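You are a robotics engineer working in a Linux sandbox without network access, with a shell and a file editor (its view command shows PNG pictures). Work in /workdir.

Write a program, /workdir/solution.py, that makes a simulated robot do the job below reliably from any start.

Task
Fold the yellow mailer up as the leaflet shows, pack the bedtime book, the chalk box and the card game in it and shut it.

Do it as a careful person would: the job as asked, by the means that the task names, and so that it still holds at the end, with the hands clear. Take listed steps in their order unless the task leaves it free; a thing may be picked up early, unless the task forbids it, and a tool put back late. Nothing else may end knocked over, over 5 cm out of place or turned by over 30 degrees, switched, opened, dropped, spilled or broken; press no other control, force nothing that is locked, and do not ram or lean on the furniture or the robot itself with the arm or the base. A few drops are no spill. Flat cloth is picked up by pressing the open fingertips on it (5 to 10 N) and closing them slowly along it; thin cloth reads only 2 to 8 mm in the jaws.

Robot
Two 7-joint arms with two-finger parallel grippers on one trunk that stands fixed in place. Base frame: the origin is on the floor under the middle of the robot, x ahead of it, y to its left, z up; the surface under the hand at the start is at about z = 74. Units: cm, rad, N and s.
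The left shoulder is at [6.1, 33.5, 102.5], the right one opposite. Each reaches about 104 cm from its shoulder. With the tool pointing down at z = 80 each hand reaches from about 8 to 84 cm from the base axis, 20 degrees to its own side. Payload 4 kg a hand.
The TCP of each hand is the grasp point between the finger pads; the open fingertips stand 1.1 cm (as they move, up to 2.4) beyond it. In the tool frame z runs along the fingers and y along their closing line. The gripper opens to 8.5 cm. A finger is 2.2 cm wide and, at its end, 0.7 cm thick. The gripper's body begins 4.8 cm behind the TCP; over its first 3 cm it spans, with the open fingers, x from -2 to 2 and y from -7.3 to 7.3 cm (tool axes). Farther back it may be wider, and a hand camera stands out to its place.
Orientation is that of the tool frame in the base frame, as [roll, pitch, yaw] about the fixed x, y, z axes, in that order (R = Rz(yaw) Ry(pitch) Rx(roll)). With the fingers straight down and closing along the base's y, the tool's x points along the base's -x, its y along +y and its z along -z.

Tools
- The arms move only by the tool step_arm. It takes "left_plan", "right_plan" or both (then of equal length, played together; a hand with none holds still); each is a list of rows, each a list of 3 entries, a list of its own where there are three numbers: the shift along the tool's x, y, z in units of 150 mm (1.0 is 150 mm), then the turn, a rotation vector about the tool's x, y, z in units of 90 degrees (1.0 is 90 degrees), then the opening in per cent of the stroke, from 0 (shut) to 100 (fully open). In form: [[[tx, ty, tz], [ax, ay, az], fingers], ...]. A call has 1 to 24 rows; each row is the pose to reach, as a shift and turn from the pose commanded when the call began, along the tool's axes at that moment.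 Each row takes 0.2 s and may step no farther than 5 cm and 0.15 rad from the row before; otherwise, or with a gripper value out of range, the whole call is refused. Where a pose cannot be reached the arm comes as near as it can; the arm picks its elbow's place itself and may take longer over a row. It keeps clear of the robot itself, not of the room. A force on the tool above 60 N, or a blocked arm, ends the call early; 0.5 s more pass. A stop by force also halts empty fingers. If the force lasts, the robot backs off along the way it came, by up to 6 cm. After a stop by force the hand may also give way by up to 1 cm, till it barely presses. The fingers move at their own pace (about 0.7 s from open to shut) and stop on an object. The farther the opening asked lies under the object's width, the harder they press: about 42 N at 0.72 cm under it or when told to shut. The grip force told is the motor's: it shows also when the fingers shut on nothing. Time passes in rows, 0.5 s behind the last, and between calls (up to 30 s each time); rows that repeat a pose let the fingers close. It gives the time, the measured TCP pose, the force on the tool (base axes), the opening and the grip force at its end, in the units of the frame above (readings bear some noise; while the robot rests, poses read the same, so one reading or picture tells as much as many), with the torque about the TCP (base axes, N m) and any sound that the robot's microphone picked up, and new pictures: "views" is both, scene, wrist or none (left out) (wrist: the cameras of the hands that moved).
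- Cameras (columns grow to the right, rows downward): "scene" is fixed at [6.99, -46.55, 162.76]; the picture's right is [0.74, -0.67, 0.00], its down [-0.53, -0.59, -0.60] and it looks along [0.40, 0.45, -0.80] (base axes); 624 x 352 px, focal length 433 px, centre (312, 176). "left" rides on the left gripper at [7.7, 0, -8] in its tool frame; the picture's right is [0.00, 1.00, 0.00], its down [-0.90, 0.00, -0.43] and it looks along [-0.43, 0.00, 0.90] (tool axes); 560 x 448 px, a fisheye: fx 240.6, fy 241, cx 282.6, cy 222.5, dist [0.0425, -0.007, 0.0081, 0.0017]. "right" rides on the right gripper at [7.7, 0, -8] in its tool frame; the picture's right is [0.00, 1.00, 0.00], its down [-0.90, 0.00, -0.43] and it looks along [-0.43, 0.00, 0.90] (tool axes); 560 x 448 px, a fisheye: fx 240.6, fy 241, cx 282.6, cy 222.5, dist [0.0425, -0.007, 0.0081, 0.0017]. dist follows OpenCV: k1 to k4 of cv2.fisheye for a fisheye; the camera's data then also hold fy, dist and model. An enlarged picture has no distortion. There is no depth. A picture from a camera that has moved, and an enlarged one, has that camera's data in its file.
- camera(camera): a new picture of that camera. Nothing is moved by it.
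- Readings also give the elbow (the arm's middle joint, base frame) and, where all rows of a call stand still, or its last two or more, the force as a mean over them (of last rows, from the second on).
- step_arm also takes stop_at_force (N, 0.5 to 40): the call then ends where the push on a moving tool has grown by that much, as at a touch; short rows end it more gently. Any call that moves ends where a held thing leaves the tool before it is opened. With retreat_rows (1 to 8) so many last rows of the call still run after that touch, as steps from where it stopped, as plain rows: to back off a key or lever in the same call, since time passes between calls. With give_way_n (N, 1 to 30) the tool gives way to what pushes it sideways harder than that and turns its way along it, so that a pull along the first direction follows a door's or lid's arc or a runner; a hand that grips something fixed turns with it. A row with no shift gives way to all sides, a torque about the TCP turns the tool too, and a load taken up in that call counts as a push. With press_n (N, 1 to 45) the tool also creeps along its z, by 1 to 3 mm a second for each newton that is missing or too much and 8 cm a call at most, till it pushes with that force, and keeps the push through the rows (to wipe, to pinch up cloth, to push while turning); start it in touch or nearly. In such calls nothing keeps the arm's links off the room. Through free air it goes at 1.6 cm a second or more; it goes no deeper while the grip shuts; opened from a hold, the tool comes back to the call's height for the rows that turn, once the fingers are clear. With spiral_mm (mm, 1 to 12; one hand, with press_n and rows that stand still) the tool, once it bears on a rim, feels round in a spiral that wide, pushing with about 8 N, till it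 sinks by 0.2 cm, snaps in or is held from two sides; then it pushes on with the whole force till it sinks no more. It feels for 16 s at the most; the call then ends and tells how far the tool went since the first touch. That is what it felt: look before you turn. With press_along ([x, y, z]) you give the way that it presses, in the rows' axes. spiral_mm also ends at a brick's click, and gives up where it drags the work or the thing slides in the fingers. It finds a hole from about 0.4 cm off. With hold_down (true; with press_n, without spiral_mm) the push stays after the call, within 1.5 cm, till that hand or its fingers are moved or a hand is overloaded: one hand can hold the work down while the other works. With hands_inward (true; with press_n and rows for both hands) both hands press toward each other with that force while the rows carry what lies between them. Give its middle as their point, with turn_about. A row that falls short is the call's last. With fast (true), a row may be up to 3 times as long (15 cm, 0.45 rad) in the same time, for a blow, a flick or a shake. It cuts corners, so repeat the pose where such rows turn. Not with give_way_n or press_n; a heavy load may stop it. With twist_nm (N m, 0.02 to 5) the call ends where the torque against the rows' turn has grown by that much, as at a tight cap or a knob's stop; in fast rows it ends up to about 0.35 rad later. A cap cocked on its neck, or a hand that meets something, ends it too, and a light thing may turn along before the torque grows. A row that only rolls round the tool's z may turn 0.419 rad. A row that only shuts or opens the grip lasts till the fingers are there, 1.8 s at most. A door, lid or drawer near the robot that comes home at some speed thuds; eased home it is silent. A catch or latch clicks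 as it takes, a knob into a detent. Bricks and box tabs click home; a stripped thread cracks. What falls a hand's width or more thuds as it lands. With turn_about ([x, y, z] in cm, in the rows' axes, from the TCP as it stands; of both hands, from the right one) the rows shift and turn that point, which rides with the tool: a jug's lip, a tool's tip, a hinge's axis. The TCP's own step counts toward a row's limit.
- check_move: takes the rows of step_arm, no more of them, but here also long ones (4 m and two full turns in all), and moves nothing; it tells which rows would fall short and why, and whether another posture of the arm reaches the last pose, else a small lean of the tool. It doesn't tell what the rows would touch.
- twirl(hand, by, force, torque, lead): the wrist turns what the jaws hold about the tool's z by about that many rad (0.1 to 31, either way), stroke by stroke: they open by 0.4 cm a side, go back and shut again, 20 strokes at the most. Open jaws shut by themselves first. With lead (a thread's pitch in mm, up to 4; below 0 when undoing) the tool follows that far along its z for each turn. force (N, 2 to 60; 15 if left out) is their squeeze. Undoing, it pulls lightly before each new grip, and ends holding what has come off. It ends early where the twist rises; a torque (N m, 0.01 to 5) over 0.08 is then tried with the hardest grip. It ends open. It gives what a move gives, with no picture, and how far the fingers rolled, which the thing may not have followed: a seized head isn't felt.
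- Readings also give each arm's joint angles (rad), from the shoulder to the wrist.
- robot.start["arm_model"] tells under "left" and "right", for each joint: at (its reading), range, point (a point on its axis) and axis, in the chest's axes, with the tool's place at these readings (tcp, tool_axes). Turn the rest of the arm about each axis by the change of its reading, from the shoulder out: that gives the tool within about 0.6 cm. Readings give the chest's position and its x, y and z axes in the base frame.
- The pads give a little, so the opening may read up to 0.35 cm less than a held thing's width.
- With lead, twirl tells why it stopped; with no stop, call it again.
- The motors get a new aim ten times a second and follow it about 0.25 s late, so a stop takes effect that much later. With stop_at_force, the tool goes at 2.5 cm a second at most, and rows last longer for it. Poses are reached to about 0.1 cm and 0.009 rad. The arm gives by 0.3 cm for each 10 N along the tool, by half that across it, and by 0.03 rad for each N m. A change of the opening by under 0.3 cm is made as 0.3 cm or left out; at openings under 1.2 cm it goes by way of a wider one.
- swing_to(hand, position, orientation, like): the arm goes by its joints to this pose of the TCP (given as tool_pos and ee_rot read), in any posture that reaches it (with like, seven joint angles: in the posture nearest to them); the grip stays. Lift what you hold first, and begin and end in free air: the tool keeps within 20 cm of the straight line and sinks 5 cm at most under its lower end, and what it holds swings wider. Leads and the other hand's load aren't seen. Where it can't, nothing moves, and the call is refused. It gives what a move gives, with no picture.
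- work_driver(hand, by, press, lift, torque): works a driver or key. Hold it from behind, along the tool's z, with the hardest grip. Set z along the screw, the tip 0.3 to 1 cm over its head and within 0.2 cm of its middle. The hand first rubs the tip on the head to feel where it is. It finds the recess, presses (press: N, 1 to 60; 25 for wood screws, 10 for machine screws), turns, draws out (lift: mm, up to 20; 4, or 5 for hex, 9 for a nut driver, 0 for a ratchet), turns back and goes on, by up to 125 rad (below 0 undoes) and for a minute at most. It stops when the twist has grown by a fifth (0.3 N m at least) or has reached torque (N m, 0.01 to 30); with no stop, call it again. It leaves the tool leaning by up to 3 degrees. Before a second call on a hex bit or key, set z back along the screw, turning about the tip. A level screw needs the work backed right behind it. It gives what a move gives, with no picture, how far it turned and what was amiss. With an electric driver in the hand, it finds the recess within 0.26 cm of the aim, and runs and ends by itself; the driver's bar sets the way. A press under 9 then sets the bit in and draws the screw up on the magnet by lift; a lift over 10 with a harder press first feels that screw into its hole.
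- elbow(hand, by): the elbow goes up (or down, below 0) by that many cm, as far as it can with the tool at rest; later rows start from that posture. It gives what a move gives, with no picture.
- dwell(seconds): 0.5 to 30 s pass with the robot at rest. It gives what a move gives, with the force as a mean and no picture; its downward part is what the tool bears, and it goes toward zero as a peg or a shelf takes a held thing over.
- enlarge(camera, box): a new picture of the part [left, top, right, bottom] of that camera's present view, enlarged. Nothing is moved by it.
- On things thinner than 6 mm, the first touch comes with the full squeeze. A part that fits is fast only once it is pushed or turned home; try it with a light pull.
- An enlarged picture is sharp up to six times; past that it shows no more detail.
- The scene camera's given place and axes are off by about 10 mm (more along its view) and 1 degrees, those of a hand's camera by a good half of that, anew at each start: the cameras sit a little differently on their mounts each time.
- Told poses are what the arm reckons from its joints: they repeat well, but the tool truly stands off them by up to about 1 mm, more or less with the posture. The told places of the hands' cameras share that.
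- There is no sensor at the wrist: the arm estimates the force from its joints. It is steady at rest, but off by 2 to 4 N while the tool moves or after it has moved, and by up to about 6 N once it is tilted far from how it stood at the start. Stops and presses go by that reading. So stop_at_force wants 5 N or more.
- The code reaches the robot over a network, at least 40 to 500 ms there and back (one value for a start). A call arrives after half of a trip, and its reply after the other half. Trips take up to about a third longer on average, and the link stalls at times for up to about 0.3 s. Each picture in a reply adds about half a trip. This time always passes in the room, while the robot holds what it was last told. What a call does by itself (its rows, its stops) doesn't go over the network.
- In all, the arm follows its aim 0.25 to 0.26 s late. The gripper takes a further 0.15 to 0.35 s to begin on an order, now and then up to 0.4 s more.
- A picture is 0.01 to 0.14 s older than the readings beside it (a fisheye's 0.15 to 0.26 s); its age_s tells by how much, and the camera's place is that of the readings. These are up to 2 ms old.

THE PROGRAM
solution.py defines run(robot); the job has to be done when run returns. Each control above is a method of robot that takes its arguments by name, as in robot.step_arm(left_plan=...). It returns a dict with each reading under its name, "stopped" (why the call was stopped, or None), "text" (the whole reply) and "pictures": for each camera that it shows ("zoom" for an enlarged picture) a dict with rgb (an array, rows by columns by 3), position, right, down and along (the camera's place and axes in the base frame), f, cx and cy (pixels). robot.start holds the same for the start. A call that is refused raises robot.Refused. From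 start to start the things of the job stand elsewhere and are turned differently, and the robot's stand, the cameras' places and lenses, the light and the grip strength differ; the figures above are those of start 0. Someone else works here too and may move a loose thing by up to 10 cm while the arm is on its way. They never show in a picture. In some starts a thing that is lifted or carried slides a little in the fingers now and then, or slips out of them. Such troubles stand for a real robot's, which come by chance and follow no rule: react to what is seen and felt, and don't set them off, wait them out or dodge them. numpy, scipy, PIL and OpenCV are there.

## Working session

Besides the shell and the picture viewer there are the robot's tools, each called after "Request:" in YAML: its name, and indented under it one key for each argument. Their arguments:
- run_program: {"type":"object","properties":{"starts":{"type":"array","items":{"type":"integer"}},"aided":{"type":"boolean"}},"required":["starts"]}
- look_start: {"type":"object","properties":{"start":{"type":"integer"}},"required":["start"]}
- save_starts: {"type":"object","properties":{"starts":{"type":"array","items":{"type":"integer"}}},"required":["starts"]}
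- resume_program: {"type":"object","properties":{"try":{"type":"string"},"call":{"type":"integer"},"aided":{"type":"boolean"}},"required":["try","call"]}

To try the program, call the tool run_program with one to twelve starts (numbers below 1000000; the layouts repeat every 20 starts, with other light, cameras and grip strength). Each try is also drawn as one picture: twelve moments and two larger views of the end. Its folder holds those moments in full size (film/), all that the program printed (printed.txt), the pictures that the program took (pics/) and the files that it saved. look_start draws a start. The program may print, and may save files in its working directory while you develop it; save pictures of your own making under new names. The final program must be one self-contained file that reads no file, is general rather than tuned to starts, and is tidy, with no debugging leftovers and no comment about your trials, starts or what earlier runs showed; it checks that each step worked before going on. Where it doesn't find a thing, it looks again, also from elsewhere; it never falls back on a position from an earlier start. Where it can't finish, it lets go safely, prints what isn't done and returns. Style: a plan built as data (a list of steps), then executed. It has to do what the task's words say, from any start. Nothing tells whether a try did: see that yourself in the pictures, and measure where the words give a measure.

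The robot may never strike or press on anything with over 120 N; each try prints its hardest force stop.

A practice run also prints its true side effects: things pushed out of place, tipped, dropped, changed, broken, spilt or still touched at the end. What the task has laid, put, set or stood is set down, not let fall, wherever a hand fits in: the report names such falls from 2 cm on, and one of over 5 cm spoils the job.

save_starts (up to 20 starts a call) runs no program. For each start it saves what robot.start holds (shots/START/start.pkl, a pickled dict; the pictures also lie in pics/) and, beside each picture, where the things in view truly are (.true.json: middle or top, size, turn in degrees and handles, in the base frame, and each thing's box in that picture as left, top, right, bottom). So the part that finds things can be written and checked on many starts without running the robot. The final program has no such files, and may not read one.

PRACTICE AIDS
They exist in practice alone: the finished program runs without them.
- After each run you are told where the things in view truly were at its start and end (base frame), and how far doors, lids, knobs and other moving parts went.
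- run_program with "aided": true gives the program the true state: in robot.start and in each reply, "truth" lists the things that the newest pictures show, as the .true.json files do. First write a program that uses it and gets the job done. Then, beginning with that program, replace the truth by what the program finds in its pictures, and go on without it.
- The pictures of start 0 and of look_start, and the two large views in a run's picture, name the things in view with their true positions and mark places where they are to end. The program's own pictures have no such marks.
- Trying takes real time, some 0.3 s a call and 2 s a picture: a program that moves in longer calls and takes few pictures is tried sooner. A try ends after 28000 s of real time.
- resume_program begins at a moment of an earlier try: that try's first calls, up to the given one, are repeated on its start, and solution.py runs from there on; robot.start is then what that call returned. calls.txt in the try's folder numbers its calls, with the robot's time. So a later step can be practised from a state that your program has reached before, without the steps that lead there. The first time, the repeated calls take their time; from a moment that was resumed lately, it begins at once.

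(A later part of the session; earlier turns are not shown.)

Request:
run_program:
  starts: [16,19,18,17,7,2,5,9]
  aided: true

```text
start 16: the program ran to its end; ended at 733 s after 299 calls; force stops 0; side effects: none; picture: runs/042_start16/film.png
truly, at the start (base frame, cm): yellow mailer middle [55.3, 3.3, 74.1], turned -57.0 degrees; bedtime book middle [61.9, -30.4, 75.3], turned -13.0 degrees; yellow mailer inside top [55.7, 3.6, 74.3], turned -57.0 degrees; chalk box middle [70.4, -32.4, 75.3], turned -103.0 degrees; card game middle [79.0, -34.4, 75.3], turned -103.0 degrees; yellow mailer left front ear middle [40.5, 8.3, 74.1], turned to -0.0 degrees (shut 90.0, open 0.0); yellow mailer left outer wall middle [48.0, 14.7, 74.1], turned to 0.0 degrees (shut 90.0, open 0.0); yellow mailer front wall middle [47.1, -2.0, 74.1], turned to 0.0 degrees (shut 90.0, open 0.0); yellow mailer left wall top middle [45.8, 18.0, 74.1], turned to 0.0 degrees (shut 90.0, open 0.0); yellow mailer left inner wall middle [43.6, 21.3, 74.1], turned to 0.0 degrees (shut 90.0, open 0.0); yellow mailer left back ear middle [56.7, 18.9, 74.1], turned to 0.0 degrees (shut 90.0, open 0.0); yellow mailer back wall middle [63.6, 8.7, 74.1], turned to -0.0 degrees (shut 90.0, open 0.0); yellow mailer right front ear middle [53.9, -12.2, 74.1], turned to -0.0 degrees (shut 90.0, open 0.0); gift tray middle [70.4, -32.4, 74.5], turned -103.0 degrees; yellow mailer right outer wall middle [62.7, -8.0, 74.1], turned to 0.0 degrees (shut 90.0, open 0.0); yellow mailer left lid wing middle [65.4, 23.5, 74.1], turned to 0.0 degrees (shut 90.0, open 0.0)
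truly, at the end (base frame, cm): yellow mailer right wall top middle [47.1, 11.0, 81.5], turned to 81.4 degrees (shut 90.0, open 0.0); yellow mailer left wall top middle [47.1, 30.0, 81.5], turned to 84.7 degrees (shut 90.0, open 0.0); yellow mailer right outer wall middle [47.1, 10.7, 77.8], turned to 89.7 degrees (shut 90.0, open 0.0); yellow mailer right lid wing middle [47.2, 12.1, 78.5], turned to 96.0 degrees (shut 90.0, open 0.0); yellow mailer left outer wall middle [47.1, 30.4, 77.8], turned to 89.6 degrees (shut 90.0, open 0.0); yellow mailer right inner wall middle [47.1, 11.4, 78.0], turned to 98.0 degrees (shut 90.0, open 0.0); yellow mailer left lid wing middle [47.3, 28.9, 78.5], turned to 96.0 degrees (shut 90.0, open 0.0); yellow mailer left inner wall middle [47.1, 29.7, 77.9], turned to 94.7 degrees (shut 90.0, open 0.0); yellow mailer lid middle [47.1, 20.5, 81.2], turned to 91.2 degrees (shut 90.0, open 0.0); yellow mailer front wall middle [40.9, 20.5, 77.8], turned to 89.3 degrees (shut 90.0, open 0.0); yellow mailer back wall middle [53.2, 20.5, 77.8], turned to 91.0 degrees (shut 90.0, open 0.0)
truly, parts that move: yellow mailer left front ear turns from 90 (shut) to 0 (open) degrees: -0 at the start, -60.5 to 152.8 on the way, 89.6 at the end; yellow mailer left outer wall turns from 90 (shut) to 0 (open) degrees: 0 at the start, -6.4 to 90.3 on the way, 89.6 at the end; yellow mailer front wall turns from 90 (shut) to 0 (open) degrees: 0 at the start, 0 to 155.7 on the way, 89.3 at the end; yellow mailer left wall top turns from 90 (shut) to 0 (open) degrees: 0 at the start, -0.5 to 99.6 on the way, 84.7 at the end; yellow mailer left inner wall turns from 90 (shut) to 0 (open) degrees: 0 at the start, 0 to 110.1 on the way, 94.7 at the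 end; yellow mailer left back ear turns from 90 (shut) to 0 (open) degrees: 0 at the start, -36.9 to 145.6 on the way, 89.6 at the end; yellow mailer back wall turns from 90 (shut) to 0 (open) degrees: -0 at the start, -0.3 to 91.1 on the way, 91 at the end; yellow mailer right front ear turns from 90 (shut) to 0 (open) degrees: -0 at the start, -60.5 to 154.1 on the way, 89.6 at the end

start 19: the program ran to its end; ended at 669 s after 279 calls; force stops 0; side effects: none; picture: runs/042_start19/film.png
truly, at the start (base frame, cm): yellow mailer middle [45.2, 12.7, 74.1], turned -32.0 degrees; bedtime book middle [56.6, -41.6, 75.3], turned 90.0 degrees; yellow mailer inside top [45.4, 13.0, 74.3], turned -32.0 degrees; chalk box middle [56.6, -32.8, 75.3], turned 0.0 degrees; card game middle [56.6, -24.0, 75.3], turned 0.0 degrees; gift tray middle [56.6, -32.8, 74.5], turned 0.0 degrees; yellow mailer front wall middle [40.0, 4.4, 74.1], turned to 0.0 degrees (shut 90.0, open 0.0); yellow mailer right outer wall middle [56.7, 5.5, 74.1], turned to 0.0 degrees (shut 90.0, open 0.0); yellow mailer right front ear middle [50.5, -2.1, 74.1], turned to -0.0 degrees (shut 90.0, open 0.0); yellow mailer back wall middle [50.5, 21.0, 74.1], turned to -0.0 degrees (shut 90.0, open 0.0); yellow mailer left outer wall middle [33.8, 19.8, 74.1], turned to -0.0 degrees (shut 90.0, open 0.0); yellow mailer left front ear middle [29.7, 11.0, 74.1], turned to -0.0 degrees (shut 90.0, open 0.0); yellow mailer right wall top middle [60.0, 3.4, 74.1], turned to 0.0 degrees (shut 90.0, open 0.0); yellow mailer right back ear middle [60.8, 14.3, 74.1], turned to 0.0 degrees (shut 90.0, open 0.0); yellow mailer left back ear middle [40.0, 27.4, 74.1], turned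 to 0.0 degrees (shut 90.0, open 0.0); yellow mailer left wall top middle [30.4, 22.0, 74.1], turned to 0.0 degrees (shut 90.0, open 0.0)
truly, at the end (base frame, cm): yellow mailer middle [47.7, 20.5, 74.1], turned -90.0 degrees; bedtime book middle [48.0, 20.7, 75.1], turned 90.0 degrees; yellow mailer inside top [48.1, 20.5, 74.3], turned -90.0 degrees; chalk box middle [48.2, 20.6, 76.7], turned 0.0 degrees; card game middle [48.1, 20.5, 78.3], turned -1.0 degrees; yellow mailer right lid wing middle [54.5, 9.1, 87.4], turned to -11.4 degrees (shut 90.0, open 0.0); yellow mailer right wall top middle [47.7, 11.0, 81.5], turned to 81.0 degrees (shut 90.0, open 0.0); yellow mailer tuck flap middle [51.0, 20.5, 94.3], turned to 74.9 degrees (shut 90.0, open 0.0); yellow mailer right outer wall middle [47.7, 10.6, 77.8], turned to 89.7 degrees (shut 90.0, open 0.0); yellow mailer right front ear middle [44.3, 11.0, 77.7], turned to 89.6 degrees (shut 90.0, open 0.0); yellow mailer right inner wall middle [47.7, 11.4, 78.0], turned to 98.3 degrees (shut 90.0, open 0.0); yellow mailer left lid wing middle [51.3, 28.9, 87.5], turned to 95.5 degrees (shut 90.0, open 0.0); yellow mailer lid middle [54.0, 20.5, 87.4], turned to -1.3 degrees (shut 90.0, open 0.0); yellow mailer left wall top middle [47.7, 30.0, 81.5], turned to 85.4 degrees (shut 90.0, open 0.0); yellow mailer front wall middle [41.5, 20.5, 77.8], turned to 90.1 degrees (shut 90.0, open 0.0); yellow mailer back wall middle [53.8, 20.5, 77.8], turned to 89.8 degrees (shut 90.0, open 0.0)
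truly, parts that move: yellow mailer front wall turns from 90 (shut) to 0 (open) degrees: 0 at the start, 0 to 155.6 on the way, 90.1 at the end; yellow mailer right outer wall turns from 90 (shut) to 0 (open) degrees: 0 at the start, 0 to 90.3 on the way, 89.7 at the end; yellow mailer right front ear turns from 90 (shut) to 0 (open) degrees: -0 at the start, -60 to 154.6 on the way, 89.6 at the end; yellow mailer back wall turns from 90 (shut) to 0 (open) degrees: -0 at the start, -0.2 to 90.3 on the way, 89.8 at the end; yellow mailer left outer wall turns from 90 (shut) to 0 (open) degrees: -0 at the start, -11.7 to 90.3 on the way, 89.6 at the end; yellow mailer left front ear turns from 90 (shut) to 0 (open) degrees: -0 at the start, -60 to 152.7 on the way, 89.6 at the end; yellow mailer right wall top turns from 90 (shut) to 0 (open) degrees: 0 at the start, 0 to 99.2 on the way, 81 at the end; yellow mailer right back ear turns from 90 (shut) to 0 (open) degrees: 0 at the start, -53 to 145.7 on the way, 89.6 at the end

start 18: the program ran to its end; ended at 621 s after 285 calls; force stops 0; side effects: none; picture: runs/042_start18/film.png
truly, at the start (base frame, cm): yellow mailer middle [49.5, 21.2, 74.1], turned -63.0 degrees; bedtime book middle [38.4, -9.3, 75.3], turned -18.0 degrees; yellow mailer inside top [49.8, 21.4, 74.3], turned -63.0 degrees; chalk box middle [46.7, -12.0, 75.3], turned -108.0 degrees; card game middle [55.1, -14.7, 75.3], turned -108.0 degrees; yellow mailer back wall middle [58.2, 25.7, 74.1], turned to -0.0 degrees (shut 90.0, open 0.0); yellow mailer left back ear middle [52.4, 36.6, 74.1], turned to 0.0 degrees (shut 90.0, open 0.0); yellow mailer left outer wall middle [43.3, 33.2, 74.1], turned to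 0.0 degrees (shut 90.0, open 0.0); yellow mailer left wall top middle [41.4, 36.8, 74.1], turned to 0.0 degrees (shut 90.0, open 0.0); yellow mailer front wall middle [40.8, 16.7, 74.1], turned to 0.0 degrees (shut 90.0, open 0.0); yellow mailer left front ear middle [35.2, 27.7, 74.1], turned to -0.0 degrees (shut 90.0, open 0.0); yellow mailer lid middle [66.7, 30.2, 74.1], turned to -0.0 degrees (shut 90.0, open 0.0); yellow mailer left lid wing middle [61.5, 40.3, 74.1], turned to 0.0 degrees (shut 90.0, open 0.0); yellow mailer left inner wall middle [39.6, 40.2, 74.1], turned to 0.0 degrees (shut 90.0, open 0.0); yellow mailer right back ear middle [63.7, 14.8, 74.1], turned to 0.0 degrees (shut 90.0, open 0.0); yellow mailer right outer wall middle [55.7, 9.2, 74.1], turned to 0.0 degrees (shut 90.0, open 0.0)
truly, at the end (base frame, cm): yellow mailer right wall top middle [47.2, 11.0, 81.5], turned to 80.5 degrees (shut 90.0, open 0.0); yellow mailer left wall top middle [47.3, 30.0, 81.5], turned to 85.1 degrees (shut 90.0, open 0.0); yellow mailer right outer wall middle [47.2, 10.7, 77.8], turned to 89.7 degrees (shut 90.0, open 0.0); yellow mailer left outer wall middle [47.3, 30.4, 77.8], turned to 89.6 degrees (shut 90.0, open 0.0); yellow mailer right lid wing middle [47.3, 12.1, 78.5], turned to 95.9 degrees (shut 90.0, open 0.0); yellow mailer right inner wall middle [47.2, 11.4, 78.0], turned to 98.8 degrees (shut 90.0, open 0.0); yellow mailer left lid wing middle [47.4, 28.9, 78.5], turned to 96.2 degrees (shut 90.0, open 0.0); yellow mailer left inner wall middle [47.3, 29.7, 77.9], turned to 94.3 degrees (shut 90.0, open 0.0); gift tray middle [46.7, -12.0, 74.5], turned -108.0 degrees; yellow mailer lid middle [47.3, 20.5, 81.2], turned to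 91.2 degrees (shut 90.0, open 0.0); yellow mailer front wall middle [41.0, 20.6, 77.8], turned to 89.3 degrees (shut 90.0, open 0.0); yellow mailer back wall middle [53.3, 20.5, 77.8], turned to 91.0 degrees (shut 90.0, open 0.0)
truly, parts that move: yellow mailer back wall turns from 90 (shut) to 0 (open) degrees: -0 at the start, -0.2 to 91.1 on the way, 91 at the end; yellow mailer left back ear turns from 90 (shut) to 0 (open) degrees: 0 at the start, -36.2 to 145 on the way, 89.6 at the end; yellow mailer left outer wall turns from 90 (shut) to 0 (open) degrees: 0 at the start, -6 to 90.3 on the way, 89.6 at the end; yellow mailer left wall top turns from 90 (shut) to 0 (open) degrees: 0 at the start, -0.6 to 99.5 on the way, 85.1 at the end; yellow mailer front wall turns from 90 (shut) to 0 (open) degrees: 0 at the start, 0 to 156.4 on the way, 89.3 at the end; yellow mailer left front ear turns from 90 (shut) to 0 (open) degrees: -0 at the start, -62.6 to 153.5 on the way, 89.6 at the end; yellow mailer lid turns from 90 (shut) to 0 (open) degrees: -0 at the start, -13.8 to 91.2 on the way, 91.2 at the end; yellow mailer left lid wing turns from 90 (shut) to 0 (open) degrees: 0 at the start, 0 to 161.8 on the way, 96.2 at the end

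start 17: the program ran to its end; ended at 724 s after 300 calls; force stops 0; side effects: none; picture: runs/042_start17/film.png
truly, at the start (base frame, cm): yellow mailer middle [42.2, 24.0, 74.1], turned -28.0 degrees; bedtime book middle [31.2, -19.7, 75.3], turned 12.0 degrees; yellow mailer inside top [42.4, 24.3, 74.3], turned -28.0 degrees; chalk box middle [39.8, -17.9, 75.3], turned -78.0 degrees; card game middle [48.4, -16.1, 75.3], turned -78.0 degrees; gift tray middle [39.8, -17.9, 74.5], turned -78.0 degrees; yellow mailer right outer wall middle [54.1, 17.7, 74.1], turned to 0.0 degrees (shut 90.0, open 0.0); yellow mailer right back ear middle [57.5, 26.8, 74.1], turned to 0.0 degrees (shut 90.0, open 0.0); yellow mailer back wall middle [46.8, 32.7, 74.1], turned to -0.0 degrees (shut 90.0, open 0.0); yellow mailer right wall top middle [57.6, 15.8, 74.1], turned to 0.0 degrees (shut 90.0, open 0.0); yellow mailer right front ear middle [48.5, 9.7, 74.1], turned to -0.0 degrees (shut 90.0, open 0.0); yellow mailer front wall middle [37.6, 15.4, 74.1], turned to 0.0 degrees (shut 90.0, open 0.0); yellow mailer right inner wall middle [61.1, 14.0, 74.1], turned to 0.0 degrees (shut 90.0, open 0.0); yellow mailer right lid wing middle [61.4, 35.8, 74.1], turned to 0.0 degrees (shut 90.0, open 0.0); yellow mailer lid middle [51.3, 41.2, 74.1], turned to 0.0 degrees (shut 90.0, open 0.0); yellow mailer left back ear middle [35.9, 38.3, 74.1], turned to 0.0 degrees (shut 90.0, open 0.0)
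truly, at the end (base frame, cm): yellow mailer right wall top middle [47.2, 10.7, 81.5], turned to 82.7 degrees (shut 90.0, open 0.0); yellow mailer left wall top middle [47.2, 29.7, 81.5], turned to 89.5 degrees (shut 90.0, open 0.0); yellow mailer right outer wall middle [47.2, 10.4, 77.8], turned to 89.7 degrees (shut 90.0, open 0.0); yellow mailer right lid wing middle [47.3, 11.8, 78.5], turned to 96.7 degrees (shut 90.0, open 0.0); yellow mailer left outer wall middle [47.2, 30.1, 77.8], turned to 89.6 degrees (shut 90.0, open 0.0); yellow mailer right inner wall middle [47.2, 11.1, 77.9], turned to 96.7 degrees (shut 90.0, open 0.0); yellow mailer left lid wing middle [47.3, 28.7, 78.5], turned to 95.5 degrees (shut 90.0, open 0.0); yellow mailer left inner wall middle [47.2, 29.4, 77.9], turned to 90.0 degrees (shut 90.0, open 0.0); yellow mailer lid middle [47.2, 20.2, 81.2], turned to 91.2 degrees (shut 90.0, open 0.0); gift tray middle [39.8, -17.9, 74.5], turned -78.0 degrees; yellow mailer front wall middle [41.0, 20.2, 77.8], turned to 89.3 degrees (shut 90.0, open 0.0); yellow mailer back wall middle [53.3, 20.2, 77.8], turned to 91.0 degrees (shut 90.0, open 0.0)
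truly, parts that move: yellow mailer right outer wall turns from 90 (shut) to 0 (open) degrees: 0 at the start, 0 to 90.3 on the way, 89.7 at the end; yellow mailer right back ear turns from 90 (shut) to 0 (open) degrees: 0 at the start, -51.5 to 145.2 on the way, 89.6 at the end; yellow mailer back wall turns from 90 (shut) to 0 (open) degrees: -0 at the start, -0.2 to 91.1 on the way, 91 at the end; yellow mailer right wall top turns from 90 (shut) to 0 (open) degrees: 0 at the start, 0 to 99.4 on the way, 82.7 at the end; yellow mailer right front ear turns from 90 (shut) to 0 (open) degrees: -0 at the start, -67.4 to 155.9 on the way, 89.6 at the end; yellow mailer front wall turns from 90 (shut) to 0 (open) degrees: 0 at the start, 0 to 157.9 on the way, 89.3 at the end; yellow mailer right inner wall turns from 90 (shut) to 0 (open) degrees: 0 at the start, 0 to 110.1 on the way, 96.7 at the end; yellow mailer right lid wing turns from 90 (shut) to 0 (open) degrees: 0 at the start, -27.7 to 162.4 on the way, 96.7 at the end

start 7: the program ran to its end; ended at 794 s after 328 calls; force stops 0; side effects: none; picture: runs/042_start7/film.png
truly, at the start (base frame, cm): yellow mailer middle [52.5, 11.3, 74.1], turned -85.0 degrees; bedtime book middle [60.5, -25.4, 75.3], turned -1.0 degrees; yellow mailer inside top [52.9, 11.3, 74.3], turned -85.0 degrees; chalk box middle [69.3, -25.5, 75.3], turned -91.0 degrees; card game middle [78.1, -25.6, 75.3], turned -91.0 degrees; yellow mailer front wall middle [42.7, 10.4, 74.1], turned to 0.0 degrees (shut 90.0, open 0.0); yellow mailer left front ear middle [41.7, 22.6, 74.1], turned to -0.0 degrees (shut 90.0, open 0.0); yellow mailer left outer wall middle [51.2, 24.7, 74.1], turned to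 0.0 degrees (shut 90.0, open 0.0); yellow mailer left wall top middle [50.9, 28.7, 74.1], turned to 0.0 degrees (shut 90.0, open 0.0); yellow mailer right front ear middle [44.0, -1.8, 74.1], turned to -0.0 degrees (shut 90.0, open 0.0); yellow mailer left inner wall middle [50.5, 32.6, 74.1], turned to 0.0 degrees (shut 90.0, open 0.0); yellow mailer back wall middle [62.3, 12.2, 74.1], turned to -0.0 degrees (shut 90.0, open 0.0); yellow mailer left back ear middle [61.0, 24.4, 74.1], turned to 0.0 degrees (shut 90.0, open 0.0); yellow mailer right outer wall middle [53.7, -2.2, 74.1], turned to 0.0 degrees (shut 90.0, open 0.0); gift tray middle [69.3, -25.5, 74.5], turned -91.0 degrees; yellow mailer right inner wall middle [54.4, -10.0, 74.1], turned to 0.0 degrees (shut 90.0, open 0.0)
truly, at the end (base frame, cm): yellow mailer right wall top middle [46.9, 10.8, 81.5], turned to 81.0 degrees (shut 90.0, open 0.0); yellow mailer left wall top middle [47.0, 29.8, 81.5], turned to 81.7 degrees (shut 90.0, open 0.0); yellow mailer right outer wall middle [46.9, 10.5, 77.8], turned to 89.7 degrees (shut 90.0, open 0.0); yellow mailer right lid wing middle [47.0, 11.9, 78.5], turned to 95.9 degrees (shut 90.0, open 0.0); yellow mailer left outer wall middle [47.0, 30.2, 77.8], turned to 89.7 degrees (shut 90.0, open 0.0); yellow mailer right inner wall middle [46.9, 11.2, 78.0], turned to 98.4 degrees (shut 90.0, open 0.0); yellow mailer left lid wing middle [47.1, 28.7, 78.5], turned to 97.3 degrees (shut 90.0, open 0.0); yellow mailer left inner wall middle [47.0, 29.4, 78.0], turned to 97.7 degrees (shut 90.0, open 0.0); yellow mailer lid middle [47.0, 20.3, 81.2], turned to 91.2 degrees (shut 90.0, open 0.0); yellow mailer front wall middle [40.7, 20.3, 77.8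], turned to 89.3 degrees (shut 90.0, open 0.0); yellow mailer back wall middle [53.0, 20.3, 77.8], turned to 91.0 degrees (shut 90.0, open 0.0); gift tray middle [69.3, -25.5, 74.5], turned -91.0 degrees
truly, parts that move: yellow mailer front wall turns from 90 (shut) to 0 (open) degrees: 0 at the start, 0 to 156.4 on the way, 89.3 at the end; yellow mailer left front ear turns from 90 (shut) to 0 (open) degrees: -0 at the start, -62.8 to 153.8 on the way, 89.6 at the end; yellow mailer left outer wall turns from 90 (shut) to 0 (open) degrees: 0 at the start, -15.9 to 90.3 on the way, 89.7 at the end; yellow mailer left wall top turns from 90 (shut) to 0 (open) degrees: 0 at the start, -0.4 to 99.6 on the way, 81.7 at the end; yellow mailer right front ear turns from 90 (shut) to 0 (open) degrees: -0 at the start, -62.8 to 154.6 on the way, 89.6 at the end; yellow mailer left inner wall turns from 90 (shut) to 0 (open) degrees: 0 at the start, 0 to 111 on the way, 97.7 at the end; yellow mailer back wall turns from 90 (shut) to 0 (open) degrees: -0 at the start, -0 to 91.1 on the way, 91 at the end; yellow mailer left back ear turns from 90 (shut) to 0 (open) degrees: 0 at the start, -42.9 to 146.2 on the way, 89.6 at the end

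start 2: the program ran to its end; ended at 239 s after 139 calls; force stops 0; side effects: none; picture: runs/042_start2/film.png
truly, at the start (base frame, cm): yellow mailer middle [54.6, 20.7, 74.1], turned -54.0 degrees; bedtime book middle [55.8, -20.8, 75.3], turned -3.0 degrees; yellow mailer inside top [54.9, 21.0, 74.3], turned -54.0 degrees; chalk box middle [64.6, -21.3, 75.3], turned -93.0 degrees; card game middle [73.4, -21.8, 75.3], turned -93.0 degrees; yellow mailer front wall middle [46.7, 15.0, 74.1], turned to 0.0 degrees (shut 90.0, open 0.0); gift tray middle [64.6, -21.3, 74.5], turned -93.0 degrees; yellow mailer left outer wall middle [46.6, 31.6, 74.1], turned to 0.0 degrees (shut 90.0, open 0.0); yellow mailer left front ear middle [39.5, 24.9, 74.1], turned to -0.0 degrees (shut 90.0, open 0.0); yellow mailer left wall top middle [44.2, 34.8, 74.1], turned to 0.0 degrees (shut 90.0, open 0.0); yellow mailer back wall middle [62.5, 26.5, 74.1], turned to -0.0 degrees (shut 90.0, open 0.0); yellow mailer left back ear middle [55.1, 36.3, 74.1], turned to 0.0 degrees (shut 90.0, open 0.0); yellow mailer left inner wall middle [41.9, 38.0, 74.1], turned to 0.0 degrees (shut 90.0, open 0.0); yellow mailer right front ear middle [54.0, 5.1, 74.1], turned to -0.0 degrees (shut 90.0, open 0.0); yellow mailer right outer wall middle [62.5, 9.8, 74.1], turned to 0.0 degrees (shut 90.0, open 0.0); yellow mailer right back ear middle [69.6, 16.5, 74.1], turned to 0.0 degrees (shut 90.0, open 0.0)
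truly, at the end (base frame, cm): yellow mailer middle [52.2, 18.4, 74.2], turned -86.0 degrees; bedtime book middle [55.8, -20.8, 75.3], turned -3.0 degrees; yellow mailer inside top [52.6, 18.4, 74.3], turned -86.0 degrees; chalk box middle [64.6, -21.3, 75.3], turned -93.0 degrees; card game middle [73.4, -21.8, 75.3], turned -93.0 degrees; yellow mailer left inner wall middle [50.7, 39.7, 74.2], turned to 0.1 degrees (shut 90.0, open 0.0); yellow mailer right inner wall middle [53.8, -3.0, 74.2], turned to 0.1 degrees (shut 90.0, open 0.0); yellow mailer left wall top middle [50.9, 35.8, 74.2], turned to 0.4 degrees (shut 90.0, open 0.0); yellow mailer right wall top middle [53.5, 0.9, 74.2], turned to 0.3 degrees (shut 90.0, open 0.0); yellow mailer left outer wall middle [51.2, 31.8, 74.1], turned to -0.0 degrees (shut 90.0, open 0.0); yellow mailer right outer wall middle [53.2, 4.9, 74.1], turned to -0.0 degrees (shut 90.0, open 0.0); yellow mailer right front ear middle [43.5, 5.4, 74.2], turned to 0.0 degrees (shut 90.0, open 0.0); yellow mailer left front ear middle [41.7, 29.9, 74.2], turned to 0.0 degrees (shut 90.0, open 0.0); yellow mailer left back ear middle [61.0, 31.3, 74.2], turned to 0.1 degrees (shut 90.0, open 0.0); yellow mailer right back ear middle [62.7, 6.8, 74.2], turned to 0.0 degrees (shut 90.0, open 0.0); gift tray middle [64.6, -21.3, 74.5], turned -93.0 degrees
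truly, parts that move: yellow mailer front wall turns from 90 (shut) to 0 (open) degrees: 0 at the start, 0 to 0 on the way, 0 at the end; yellow mailer left outer wall turns from 90 (shut) to 0 (open) degrees: 0 at the start, 0 to 0 on the way, -0 at the end; yellow mailer left front ear turns from 90 (shut) to 0 (open) degrees: -0 at the start, -0 to 0.1 on the way, 0 at the end; yellow mailer left wall top turns from 90 (shut) to 0 (open) degrees: 0 at the start, 0 to 0.4 on the way, 0.4 at the end; yellow mailer back wall turns from 90 (shut) to 0 (open) degrees: -0 at the start, -0 to -0 on the way, -0 at the end; yellow mailer left back ear turns from 90 (shut) to 0 (open) degrees: 0 at the start, 0 to 0.1 on the way, 0.1 at the end; yellow mailer left inner wall turns from 90 (shut) to 0 (open) degrees: 0 at the start, 0 to 0.1 on the way, 0.1 at the end; yellow mailer right front ear turns from 90 (shut) to 0 (open) degrees: -0 at the start, -0 to -0 on the way, 0 at the end

start 5: the program ran to its end; ended at 627 s after 287 calls; force stops 0; side effects: none; picture: runs/042_start5/film.png
truly, at the start (base frame, cm): yellow mailer middle [50.9, 21.0, 74.1], turned -55.0 degrees; bedtime book middle [57.5, -12.5, 75.3], turned -10.0 degrees; yellow mailer inside top [51.2, 21.2, 74.3], turned -55.0 degrees; chalk box middle [66.1, -14.1, 75.3], turned -100.0 degrees; card game middle [74.8, -15.7, 75.3], turned -100.0 degrees; yellow mailer front wall middle [42.9, 15.3, 74.1], turned to 0.0 degrees (shut 90.0, open 0.0); yellow mailer back wall middle [58.9, 26.6, 74.1], turned to -0.0 degrees (shut 90.0, open 0.0); yellow mailer left outer wall middle [43.1, 32.0, 74.1], turned to 0.0 degrees (shut 90.0, open 0.0); yellow mailer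 right outer wall middle [58.6, 9.9, 74.1], turned to 0.0 degrees (shut 90.0, open 0.0); yellow mailer left front ear middle [35.9, 25.4, 74.1], turned to -0.0 degrees (shut 90.0, open 0.0); yellow mailer left back ear middle [51.7, 36.6, 74.1], turned to 0.0 degrees (shut 90.0, open 0.0); yellow mailer right front ear middle [50.0, 5.4, 74.1], turned to -0.0 degrees (shut 90.0, open 0.0); yellow mailer right back ear middle [65.8, 16.5, 74.1], turned to 0.0 degrees (shut 90.0, open 0.0); yellow mailer left wall top middle [40.8, 35.3, 74.1], turned to 0.0 degrees (shut 90.0, open 0.0); yellow mailer right wall top middle [60.9, 6.7, 74.1], turned to 0.0 degrees (shut 90.0, open 0.0); yellow mailer lid middle [66.8, 32.1, 74.1], turned to 0.0 degrees (shut 90.0, open 0.0)
truly, at the end (base frame, cm): yellow mailer right wall top middle [46.9, 11.0, 81.5], turned to 80.4 degrees (shut 90.0, open 0.0); yellow mailer left wall top middle [46.9, 30.0, 81.5], turned to 87.5 degrees (shut 90.0, open 0.0); yellow mailer left outer wall middle [46.9, 30.3, 77.8], turned to 89.6 degrees (shut 90.0, open 0.0); yellow mailer right outer wall middle [46.9, 10.6, 77.8], turned to 89.7 degrees (shut 90.0, open 0.0); yellow mailer left lid wing middle [47.1, 28.9, 78.5], turned to 96.3 degrees (shut 90.0, open 0.0); yellow mailer right lid wing middle [47.0, 12.1, 78.5], turned to 97.3 degrees (shut 90.0, open 0.0); yellow mailer right inner wall middle [46.9, 11.3, 78.0], turned to 99.0 degrees (shut 90.0, open 0.0); yellow mailer left inner wall middle [46.9, 29.6, 77.9], turned to 91.9 degrees (shut 90.0, open 0.0); yellow mailer lid middle [46.9, 20.5, 81.2], turned to 91.2 degrees (shut 90.0, open 0.0); yellow mailer front wall middle [40.7, 20.5, 77.8], turned to 89.3 degrees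 (shut 90.0, open 0.0); yellow mailer back wall middle [53.0, 20.5, 77.8], turned to 91.0 degrees (shut 90.0, open 0.0); gift tray middle [66.1, -14.1, 74.5], turned -100.0 degrees
truly, parts that move: yellow mailer front wall turns from 90 (shut) to 0 (open) degrees: 0 at the start, 0 to 155 on the way, 89.3 at the end; yellow mailer back wall turns from 90 (shut) to 0 (open) degrees: -0 at the start, -0.3 to 91.3 on the way, 91 at the end; yellow mailer left outer wall turns from 90 (shut) to 0 (open) degrees: 0 at the start, -14.3 to 90.3 on the way, 89.6 at the end; yellow mailer right outer wall turns from 90 (shut) to 0 (open) degrees: 0 at the start, 0 to 90.3 on the way, 89.7 at the end; yellow mailer left front ear turns from 90 (shut) to 0 (open) degrees: -0 at the start, -58.2 to 154.5 on the way, 89.6 at the end; yellow mailer left back ear turns from 90 (shut) to 0 (open) degrees: 0 at the start, -42.1 to 145.8 on the way, 89.6 at the end; yellow mailer right front ear turns from 90 (shut) to 0 (open) degrees: -0 at the start, -58.2 to 155.9 on the way, 89.6 at the end; yellow mailer right back ear turns from 90 (shut) to 0 (open) degrees: 0 at the start, -55.3 to 144.2 on the way, 89.6 at the end

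start 9: the program ran to its end; ended at 617 s after 282 calls; force stops 0; side effects: none; picture: runs/042_start9/film.png
truly, at the start (base frame, cm): yellow mailer middle [47.4, 17.8, 74.1], turned -91.0 degrees; bedtime book middle [53.2, -14.7, 75.3], turned -48.0 degrees; yellow mailer inside top [47.8, 17.8, 74.3], turned -91.0 degrees; chalk box middle [59.1, -21.3, 75.3], turned -138.0 degrees; card game middle [65.0, -27.8, 75.3], turned -138.0 degrees; yellow mailer left outer wall middle [47.5, 31.3, 74.1], turned to 0.0 degrees (shut 90.0, open 0.0); yellow mailer back wall middle [57.2, 17.7, 74.1], turned to -0.0 degrees (shut 90.0, open 0.0); yellow mailer left back ear middle [57.2, 30.0, 74.1], turned to 0.0 degrees (shut 90.0, open 0.0); yellow mailer left wall top middle [47.6, 35.3, 74.1], turned to 0.0 degrees (shut 90.0, open 0.0); yellow mailer front wall middle [37.6, 17.9, 74.1], turned to 0.0 degrees (shut 90.0, open 0.0); yellow mailer left front ear middle [37.8, 30.2, 74.1], turned to -0.0 degrees (shut 90.0, open 0.0); yellow mailer left inner wall middle [47.6, 39.2, 74.1], turned to 0.0 degrees (shut 90.0, open 0.0); yellow mailer lid middle [66.8, 17.6, 74.1], turned to -0.0 degrees (shut 90.0, open 0.0); yellow mailer left lid wing middle [66.9, 29.1, 74.1], turned to 0.0 degrees (shut 90.0, open 0.0); yellow mailer right inner wall middle [47.2, -3.6, 74.1], turned to 0.0 degrees (shut 90.0, open 0.0); yellow mailer right outer wall middle [47.3, 4.3, 74.1], turned to 0.0 degrees (shut 90.0, open 0.0)
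truly, at the end (base frame, cm): yellow mailer right wall top middle [47.7, 11.0, 81.5], turned to 80.9 degrees (shut 90.0, open 0.0); yellow mailer left wall top middle [47.6, 30.0, 81.5], turned to 86.0 degrees (shut 90.0, open 0.0); yellow mailer right outer wall middle [47.7, 10.6, 77.8], turned to 89.7 degrees (shut 90.0, open 0.0); yellow mailer right lid wing middle [47.8, 12.1, 78.5], turned to 96.8 degrees (shut 90.0, open 0.0); yellow mailer right inner wall middle [47.7, 11.3, 78.0], turned to 98.4 degrees (shut 90.0, open 0.0); yellow mailer left outer wall middle [47.6, 30.3, 77.8], turned to 89.6 degrees (shut 90.0, open 0.0); yellow mailer left inner wall middle [47.6, 29.6, 77.9], turned to 93.5 degrees (shut 90.0, open 0.0); yellow mailer lid middle [47.6, 20.5, 81.2], turned to 91.2 degrees (shut 90.0, open 0.0); yellow mailer front wall middle [41.4, 20.4, 77.8], turned to 89.3 degrees (shut 90.0, open 0.0); yellow mailer back wall middle [53.7, 20.5, 77.8], turned to 91.0 degrees (shut 90.0, open 0.0); gift tray middle [59.1, -21.3, 74.5], turned -138.0 degrees
truly, parts that move: yellow mailer left outer wall turns from 90 (shut) to 0 (open) degrees: 0 at the start, -5.9 to 90.3 on the way, 89.6 at the end; yellow mailer back wall turns from 90 (shut) to 0 (open) degrees: -0 at the start, -0.3 to 91.1 on the way, 91 at the end; yellow mailer left back ear turns from 90 (shut) to 0 (open) degrees: 0 at the start, -31.6 to 142.6 on the way, 89.6 at the end; yellow mailer left wall top turns from 90 (shut) to 0 (open) degrees: 0 at the start, -0.7 to 99.5 on the way, 86 at the end; yellow mailer front wall turns from 90 (shut) to 0 (open) degrees: 0 at the start, 0 to 156.4 on the way, 89.3 at the end; yellow mailer left front ear turns from 90 (shut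) to 0 (open) degrees: -0 at the start, -62.6 to 154.9 on the way, 89.6 at the end; yellow mailer left inner wall turns from 90 (shut) to 0 (open) degrees: 0 at the start, 0 to 108.3 on the way, 93.5 at the end; yellow mailer lid turns from 90 (shut) to 0 (open) degrees: -0 at the start, -13.9 to 91.2 on the way, 91.2 at the end
```

```bash
cd /workdir; ./sm 042; grep -h SYNC runs/042*/log.txt | awk '{print $NF}' | sort | uniq -c
```

```text
== runs/042_start16/ [297] t731
fold in the left front ear: the fold stands at 1 degrees
The mailer is folded, packed and shut.
== runs/042_start17/ [298] t723
[16] square:18 ['stopped in row 4 (right hand): the held thing left the tool
fold in the right front ear: the fold stands at 3 degrees
The mailer is folded, packed and shut.
== runs/042_start18/ [283] t621
[16] square:18 ['stopped in row 4 (right hand): the held thing left the tool
The mailer is folded, packed and shut.
== runs/042_start19/ [279] t669
fold in the left wing: the mailer is not to be seen in the shape it should have
fold in the left wing: the mailer is not to be seen in the shape it should have
fold in the left wing: the mailer is not to be seen in the shape it should have
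fold in the left wing: the mailer is not to be seen in the shape it should have
fold in the left wing: the mailer is not to be seen in the shape it should have
Not done: fold in the left wing; fold in the right wing; shut the lid.
== runs/042_start2/ [137] t239
lay the blank square: the blank does not follow the fingers
lay the blank square: the blank does not follow the fingers
lay the blank square: the blank does not follow the fingers
lay the blank square: the blank does not follow the fingers
[128] square:15 ['stopped in row 1 (right hand): the held thing left the tool
lay the blank square: the blank does not follow the fingers
Not done: lay the blank square; raise the front wall; raise the back wall; fold in the left back ear; fold in the left front ear; fold in the right back ear; fold in the 
== runs/042_start5/ [285] t627
The mailer is folded, packed and shut.
== runs/042_start7/ [326] t793
raise the front wall: the fold stands at -0 degrees
fold and lock the right wall: the fold stands at 40 degrees
[315] shut:25 ['stopped in row 10 (left hand): the held thing left the tool
The mailer is folded, packed and shut.
== runs/042_start9/ [280] t617
The mailer is folded, packed and shut.
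     98 False
      7 True
```

```bash
cd /workdir && head -32 runs/042_start2/log.txt | cut -c1-170; cat runs/042_start2/states.txt | cut -c150-; echo; awk '/^STEP 15/,0' runs/042_start19/log.txt | head -40 | cut -c1-150
```

```text
STEP 0 find the blank
[1] swing:2 t2 L[ 1 -1 -2] g8.5 e140 R[0 0 0] g8.5 e138 (54.6 20.7 0.0 36 t0)  bedt[55.8, -20.8, 75.3] y-3 t0 chal[64.6, -21.3, 75.3] y-93 t0 card[73.4, -21.8, 75.3] y-93
[2] swing:2 t3 L[ 1 -1 -2] g8.5 e140 R[ 1 -2  0] g8.5 e139 (54.6 20.7 0.0 36 t0)   
[3] overlook:6 t4 L[ 1 -1 -2] g8.5 e140 R[ 1 -2  0] g8.5 e139 (54.6 20.7 0.0 36 t0)   
[6] views_from:1 t8 L[0 0 0] g8.5 e134 R[ 1 -1  0] g8.5 e128 (54.6 20.7 0.0 36 t0)   
SYNC -1 [0.03, -0.11, 0.08] 0.000 False
[9] views_from:1 t12 L[ 1 -3 -1] g8.5 e130 R[ 0 -1 -1] g8.5 e134 (54.6 20.7 0.0 36 t0)   
LOOK2 (54.6 20.7 36.3) q0.96 err [0.02, -0.02] 0.3 
STEP 1 lay the blank square
[14] square:14 t16 L[-1  0 19] g2.0 e129 R[-2 -4 12] g2.0 e117 (54.6 20.7 0.0 36 t0)   
[15] square:15 t20 L[-7 10 18] g2.1 e121 R[ 6 -2 11] g2.1 e131 (54.0 18.5 0.0 15 t0)   
[16] square:18 t21 L[ 0  0 -2] g2.0 e122 R[ 0 -3  0] g2.0 e132 (53.9 18.3 0.1 15 t0)  !['stopped in row 4 (left hand): the held thing left the tool; the commanded pose is
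[17] square:18 t24 L[ 1  0 -3] g8.5 e133 R[ 0 -2 -1] g8.5 e135 (53.9 18.3 0.1 15 t0)   
SYNC 1 [-0.05, -0.05, 0.09] 0.005 False
LOOK2 (53.9 18.2 15.0) q0.97 err [0.05, -0.13] -0.0 
[20] square:14 t28 L[-2  2 18] g2.1 e128 R[-2 -3 11] g2.1 e122 (53.9 18.3 0.0 15 t0)   
[21] square:15 t31 L[-7  1 18] g2.1 e125 R[ 8 -2 10] g2.0 e128 (53.7 18.3 0.0 14 t0)   
[22] square:18 t33 L[ 1  0 -1] g2.0 e127 R[ 1 -2 -1] g1.9 e130 (53.7 18.3 0.1 14 t0)  !['stopped in row 4 (left hand): the held thing left the tool; the commanded pose is
[23] square:18 t35 L[ 0 -1 -2] g8.5 e133 R[ 1 -1 -1] g8.5 e134 (53.7 18.3 0.1 14 t0)   
SYNC 1 [-0.11, 0.03, 0.05] 0.006 False
LOOK2 (53.7 18.3 13.7) q0.98 err [0.0, 0.0] -0.3 
[26] square:14 t39 L[-2  1 17] g2.1 e128 R[-3 -5 12] g2.0 e122 (53.7 18.3 0.0 14 t0)   
[27] square:15 t42 L[-8  2 17] g2.2 e126 R[ 7 -1 10] g2.1 e128 (53.3 18.3 0.0 10 t0)   
[28] square:18 t44 L[ 1  2 -1] g2.0 e126 R[ 0  0 -1] g2.0 e129 (53.3 18.3 0.1 10 t0)  !['stopped in row 4 (left hand): the held thing left the tool; the commanded pose is
[29] square:18 t46 L[0 0 0] g8.5 e133 R[-2 -1 -2] g8.5 e134 (53.3 18.3 0.1 10 t0)   
LOOK2 (53.3 18.2 10.2) q0.98 err [0.01, -0.05] 0.2 
[32] square:14 t50 L[-3  0 18] g2.0 e128 R[-3 -5 12] g2.1 e123 (53.3 18.3 0.0 10 t0)   
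[33] square:15 t53 L[-8  2 19] g2.2 e126 R[ 6 -3  8] g2.1 e127 (53.2 18.3 0.0 9 t0)   
[34] square:18 t54 L[ 0  0 -1] g2.0 e128 R[ 1 -2 -2] g2.0 e129 (53.2 18.3 0.1 9 t0)  !['stopped in row 4 (left hand): the held thing left the tool; the commanded pose is 
[35] square:18 t57 L[ 1  0 -1] g8.5 e133 R[ 1 -1 -2] g8.5 e134 (53.2 18.3 0.1 9 t0)   
LOOK2 (53.2 18.3 9.3) q0.98 err [-0.04, -0.04] 0.3 
lay the blank square: the blank does not follow the fingers
36.3, [51.25, 18.25, 74.0])

STEP 15 fold the tuck flap
[221] by_front:3 t537 L[1 1 1] g5.0 e135 (47.6 20.4 0.0 0 t0)   
LOOK1 (47.5 20.4 -0.1) q0.93 err [-0.12, -0.02] -0.1 
[223] by_front:4 t540 L[0 0 4] g5.0 e130 (47.6 20.4 0.0 0 t0)   
[224] by_front:5 t541 L[0 0 4] g0.3 e130 (47.6 20.4 0.0 0 t0)   
LOOK1 (47.4 20.4 -0.0) q0.92 err [-0.17, -0.03] -0.0 
[226] bend_tuck:8 t544 R[ 2 -2  0] g5.0 e126 (47.6 20.4 0.1 0 t0)   
[227] bend_tuck:9 t546 R[ 2 -2  0] g0.3 e126 (47.6 20.4 0.1 0 t0)   
[228] bend_tuck:10 t550 R[0 2 1] g0.3 e101 (47.8 20.4 0.1 0 t0) t=126 l=-13 b=84  
[229] bend_tuck:11 t557 L[ 3 -3  3] g0.3 e130 R[0 2 1] g0.3 e101 (47.8 20.4 0.1 0 t0)   
[230] bend_tuck:12 t559 R[2 1 0] g0.3 e111 (47.6 20.3 0.1 -1 t0) t=76 l=-1 b=89  
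[231] let_go:1 t561 R[3 0 0] g1.6 e111 (47.6 20.5 0.1 0 t0)   
[232] let_go:2 t564 R[ 2  2 -2] g8.5 e138 (47.6 20.5 0.1 0 t0)   
SYNC -1 [0.14, 0.04, 0.12] 0.007 False
LOOK1 (47.4 20.4 0.0) q0.86 err [-0.17, -0.11] 0.0 
STEP 16 fold in the left wing
[234] let_go:1 t568 L[ 0 -1  1] g3.5 e130 (47.6 20.5 0.0 0 t0)   
[235] let_go:2 t571 L[0 0 2] g8.5 e135 (47.6 20.5 0.0 0 t0)   
fold in the left wing: the mailer is not to be seen in the shape it should have
[238] recover:5 t576 L[0 0 2] g8.5 e135 R[ 3  2 -1] g8.5 e138 (47.6 20.5 0.0 0 t0)   
SYNC -1 [0.09, 0.05, 0.09] 0.006 False
LOOK2 (47.5 20.4 -0.1) q0.70 err [-0.1, -0.06] -0.1 t 24/74
[241] by_tuck:3 t582 R[ 2 -1 -1] g3.0 e129 (47.6 20.5 0.0 0 t0)   
fold in the left wing: the mailer is not to be seen in the shape it should have
[243] clear_hands:7 t586 R[ 2 -2 -1] g5.0 e129 (47.6 20.5 0.0 0 t0)   
[244] clear_hands:8 t588 R[ 2 -1 -2] g5.0 e133 (47.6 20.5 0.0 0 t0)   
[245] recover:5 t589 L[-1  1  0] g8.5 e135 R[ 1  2 -1] g8.5 e137 (47.6 20.5 0.0 0 t0)   
SYNC -1 [0.17, -0.02, 0.15] 0.006 True
LOOK2 (47.5 20.4 -0.1) q0.72 err [-0.11, -0.07] -0.1 t 23/74
[248] by_tuck:3 t594 R[ 2 -1 -2] g3.0 e128 (47.6 20.5 0.0 0 t0)   
fold in the left wing: the mailer is not to be seen in the shape it should have
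[250] clear_hands:7 t598 R[3 0 0] g5.0 e128 (47.6 20.5 0.0 0 t0)   
[251] clear_hands:8 t600 R[2 0 0] g5.0 e132 (47.6 20.5 0.0 0 t0)   
[252] recover:5 t602 L[0 1 1] g8.5 e135 R[ 1  0 -1] g8.5 e137 (47.6 20.5 0.0 0 t0)   
LOOK2 (47.5 20.4 -0.2) q0.72 err [-0.12, -0.06] -0.2 t 24/74
[255] by_tuck:3 t607 R[ 2 -2  0] g3.0 e128 (47.6 20.5 0.0 0 t0)   
fold in the left wing: the mailer is not to be seen in the shape it should have
[257] clear_hands:7 t611 R[ 2 -2  0] g5.0 e128 (47.6 20.5 0.0 0 t0)   
[258] clear_hands:8 t613 R[ 3 -1 -2] g5.0 e131 (47.6 20.5 0.0 0 t0)   
[259] recover:5 t615 L[0 0 3] g8.5 e135 R[2 0 0] g8.5 e137 (47.6 20.5 0.0 0 t0)   
```

```bash
cd /workdir && awk '/^STEP 5/,/^STEP 6/' runs/042_start16/log.txt | head -12| cut -c1-150; awk '/^STEP 7/,/^STEP 8/' runs/042_start17/log.txt | head -12| cut -c1-150; awk '/^STEP 2 /,/^STEP 3/' runs/042_start7/log.txt | head -12| cut -c1-150; awk '/^STEP 9/,/^STEP 10/' runs/042_start7/log.txt | cut -c1-150
```

```text
STEP 5 fold in the left front ear
[78] fold_ear:11 t219 L[0 1 0] g0.0 e128 (53.2 15.5 0.1 1 t0)   
[79] fold_ear:12 t223 L[1 2 1] g0.0 e123 (53.2 15.5 0.1 1 t0) lfe=152 lbe=103  
[80] fold_ear:13 t230 L[0 2 1] g0.0 e123 R[-2  1  1] g0.3 e126 (53.2 15.5 0.1 1 t0)   
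[81] fold_ear:14 t234 L[0 0 1] g8.5 e133 (53.3 15.5 0.1 1 t0) lfe=90 lbe=83  
LOOK1 (53.2 15.4 0.6) q0.91 err [0.05, -0.1] -0.4 rfe -15/-32
FLAP left front ear 1 90.1
fold in the left front ear: the fold stands at 1 degrees
[83] clear_hands:7 t237 R[0 1 0] g2.3 e126 (53.2 15.5 0.0 1 t0)   
[84] clear_hands:8 t239 R[0 2 2] g2.3 e133 (53.2 15.5 0.0 1 t0)   
[85] recover:5 t241 L[1 0 2] g8.5 e133 R[2 1 3] g8.5 e136 (53.2 15.5 0.0 1 t0)   
SYNC -1 [-0.0, 0.05, 0.09] 0.004 False
STEP 7 fold in the right front ear
[98] fold_ear:11 t261 R[ 0 -1  0] g0.0 e127 (43.1 23.6 0.1 -1 t0)   
[99] fold_ear:12 t266 R[2 0 1] g0.0 e125 (43.1 23.6 0.1 -1 t0) rfe=155 rbe=103  
[100] fold_ear:13 t273 L[-2 -1  2] g0.3 e131 R[2 0 0] g0.0 e125 (43.0 23.6 0.1 -2 t0)   
[101] fold_ear:14 t277 R[ 0  0 -1] g8.5 e140 (43.1 23.6 0.1 -1 t0) b=77 rfe=92 rbe=85  
SYNC -1 [-0.09, -0.03, 0.06] 0.005 False
LOOK1 (43.0 23.7 -1.4) q0.93 err [-0.09, 0.05] -0.4 
FLAP right front ear 3 92.3
fold in the right front ear: the fold stands at 3 degrees
[103] clear_hands:7 t279 L[-2 -2  2] g2.3 e131 (43.1 23.6 0.0 -1 t0)   
[104] clear_hands:8 t281 L[ 1 -1  1] g2.3 e136 (43.1 23.6 0.0 -1 t0)   
[105] recover:5 t283 L[-1 -1  0] g8.5 e135 R[-1  0  0] g8.5 e140 (43.1 23.6 0.0 -1 t0)   
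STEP 2 raise the front wall
[21] raise_front:12 t31 L[-5  4 30] g5.2 e120 (52.3 16.1 0.0 0 t0)   
LOOK1 (52.3 16.1 0.2) q0.95 err [-0.04, -0.04] 0.2 
[23] lift_edge:11 t37 R[-15  -4   8] g0.0 e128 (52.6 16.1 0.0 0 t0)   
[24] lift_edge:13 t40 R[ 0 -1 -2] g0.0 e129 (52.9 16.1 0.0 1 t0)   
[25] lift_edge:14 t44 L[-1  3 29] g5.2 e120 R[ 0 -1 -2] g0.0 e129 (52.9 16.1 0.0 1 t0)   
[26] lift_edge:15 t45 R[ 1 -1  0] g0.0 e130 (52.9 16.1 0.0 1 t0)   
[27] lift_edge:11 t49 R[-5 -1  5] g0.0 e128 (52.9 16.1 0.0 1 t0)   
[28] lift_edge:13 t53 R[-2  0 -2] g0.0 e129 (52.9 16.1 0.0 1 t0)   
[29] lift_edge:14 t57 L[-1  3 29] g5.2 e120 R[-2  0 -2] g0.0 e129 (52.9 16.1 0.0 1 t0)   
[30] lift_edge:15 t59 R[ 1  0 -1] g0.0 e130 (52.9 16.1 0.0 1 t0)   
[31] raise_front:14 t60 L[-1  1  0] g4.7 e121 (52.8 16.1 0.1 1 t0)  !['stopped in row 5 (left hand): the held thing left the tool; the commanded pose 
STEP 9 fold and lock the right wall
[134] roll_side:23 t359 L[-2  2  0] g0.3 e124 R[-1 -1  0] g0.0 e130 (53.0 16.1 1.7 1 t9) lo=7  
[135] roll_side:25 t362 R[ 0 -3 -1] g0.0 e125 (53.1 16.2 1.5 1 t8) ri=6 rt=7 ro=7  
[136] roll_side:26 t363 L[0 1 0] g0.3 e128 (53.1 16.0 0.1 2 t0) ro=24 lo=0  
[137] roll_side:29 t367 R[ 0 -2  0] g0.0 e135 (53.1 16.0 0.1 2 t0) ro=90 rbe=90  
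[138] roll_side:30 t370 R[0 0 4] g4.0 e130 (53.1 15.9 0.1 2 t0) rt=99 ri=32  
[139] fold_side:12 t372 R[ 0 -2  6] g3.5 e129 (53.1 15.9 0.1 1 t0) ri=58  
[140] fold_side:13 t376 R[-1  0 -1] g0.9 e129 (53.1 15.9 0.1 2 t0) ri=109 rt=70  
[141] fold_side:19 t378 R[-8 -6 21] g0.9 e129 (53.1 16.0 0.1 2 t0)   
[142] fold_side:20 t382 L[ 1  3 -1] g0.3 e128 R[-6 -4 20] g0.9 e130 (53.1 16.0 0.1 2 t0)   
[143] fold_side:21 t384 R[ 0  0 -1] g2.5 e130 (53.0 15.9 0.1 1 t0) ri=103 rt=75  
[144] fold_side:22 t386 R[ 0 -1 -1] g0.0 e133 (53.1 15.9 0.1 1 t0)   
[145] fold_side:23 t389 R[-4 -2 14] g0.0 e132 (53.1 15.9 0.1 1 t0) rt=80 ri=98 !['heard: click, click'] 
[146] fold_side:24 t393 R[-2  1 -2] g8.5 e139 (53.1 15.9 0.1 1 t0)   
SYNC -1 [-0.02, 0.1, 0.08] 0.006 False
LOOK1 (52.8 16.0 1.7) q0.85 err [-0.31, 0.11] 0.7 ri 39/98 rt 55/80
fold and lock the right wall: the fold stands at 40 degrees
[148] clear_hands:7 t397 L[0 2 0] g2.3 e128 (53.1 15.9 0.0 2 t0)   
[149] clear_hands:8 t399 L[-1  2  0] g2.3 e134 (53.1 15.9 0.0 2 t0)   
[150] recover:5 t401 L[-2  1  1] g8.5 e133 R[ 0  0 -1] g8.5 e139 (53.1 15.9 0.0 2 t0)   
SYNC 1 [-0.09, 0.04, 0.07] 0.003 False
SYNC -1 [-0.04, 0.09, 0.12] 0.005 False
LOOK2 (53.0 15.9 1.4) q0.96 err [-0.11, 0.03] -0.6 
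[153] by_front:3 t405 L[ 0  2 -1] g5.0 e132 (53.1 15.9 0.0 2 t0)   
LOOK1 (52.9 15.9 1.7) q0.94 err [-0.15, 0.05] -0.3 
[155] by_front:4 t408 L[0 2 1] g5.0 e128 (53.1 15.9 0.0 2 t0)   
[156] by_front:5 t410 L[-1  1  1] g0.3 e128 (53.0 15.9 0.1 1 t0)   
LOOK1 (52.9 15.9 1.5) q0.92 err [-0.14, 0.02] 0.5 
[158] fold_side:11 t415 R[1 0 0] g7.0 e130 (53.0 15.9 0.1 1 t0)   
[159] fold_side:12 t417 R[ 0 -2  3] g3.4 e129 (53.0 15.9 0.1 1 t0)   
[160] fold_side:13 t420 R[0 0 0] g0.9 e130 (53.0 15.9 0.1 1 t0)   
[161] fold_side:19 t422 R[-4 -5 18] g0.9 e129 (53.0 15.9 0.1 1 t0)   
[162] fold_side:20 t426 L[0 4 1] g0.3 e128 R[-4 -5 18] g0.9 e129 (53.0 16.0 0.1 2 t0)   
[163] fold_side:21 t428 R[-1  0  1] g2.5 e129 (53.0 15.9 0.1 1 t0)   
[164] fold_side:22 t431 R[ 1 -1 -1] g0.0 e133 (53.0 15.9 0.1 1 t0)   
[165] fold_side:23 t433 R[-3 -2 14] g0.0 e132 (53.0 15.9 0.1 1 t0)   
[166] fold_side:24 t437 R[0 0 0] g8.5 e139 (53.0 15.9 0.1 1 t0)   
SYNC -1 [-0.03, 0.18, 0.15] 0.003 True
LOOK1 (52.8 15.9 1.5) q0.93 err [-0.16, 0.04] 0.5 
STEP 10 fold and lock the left wall
```

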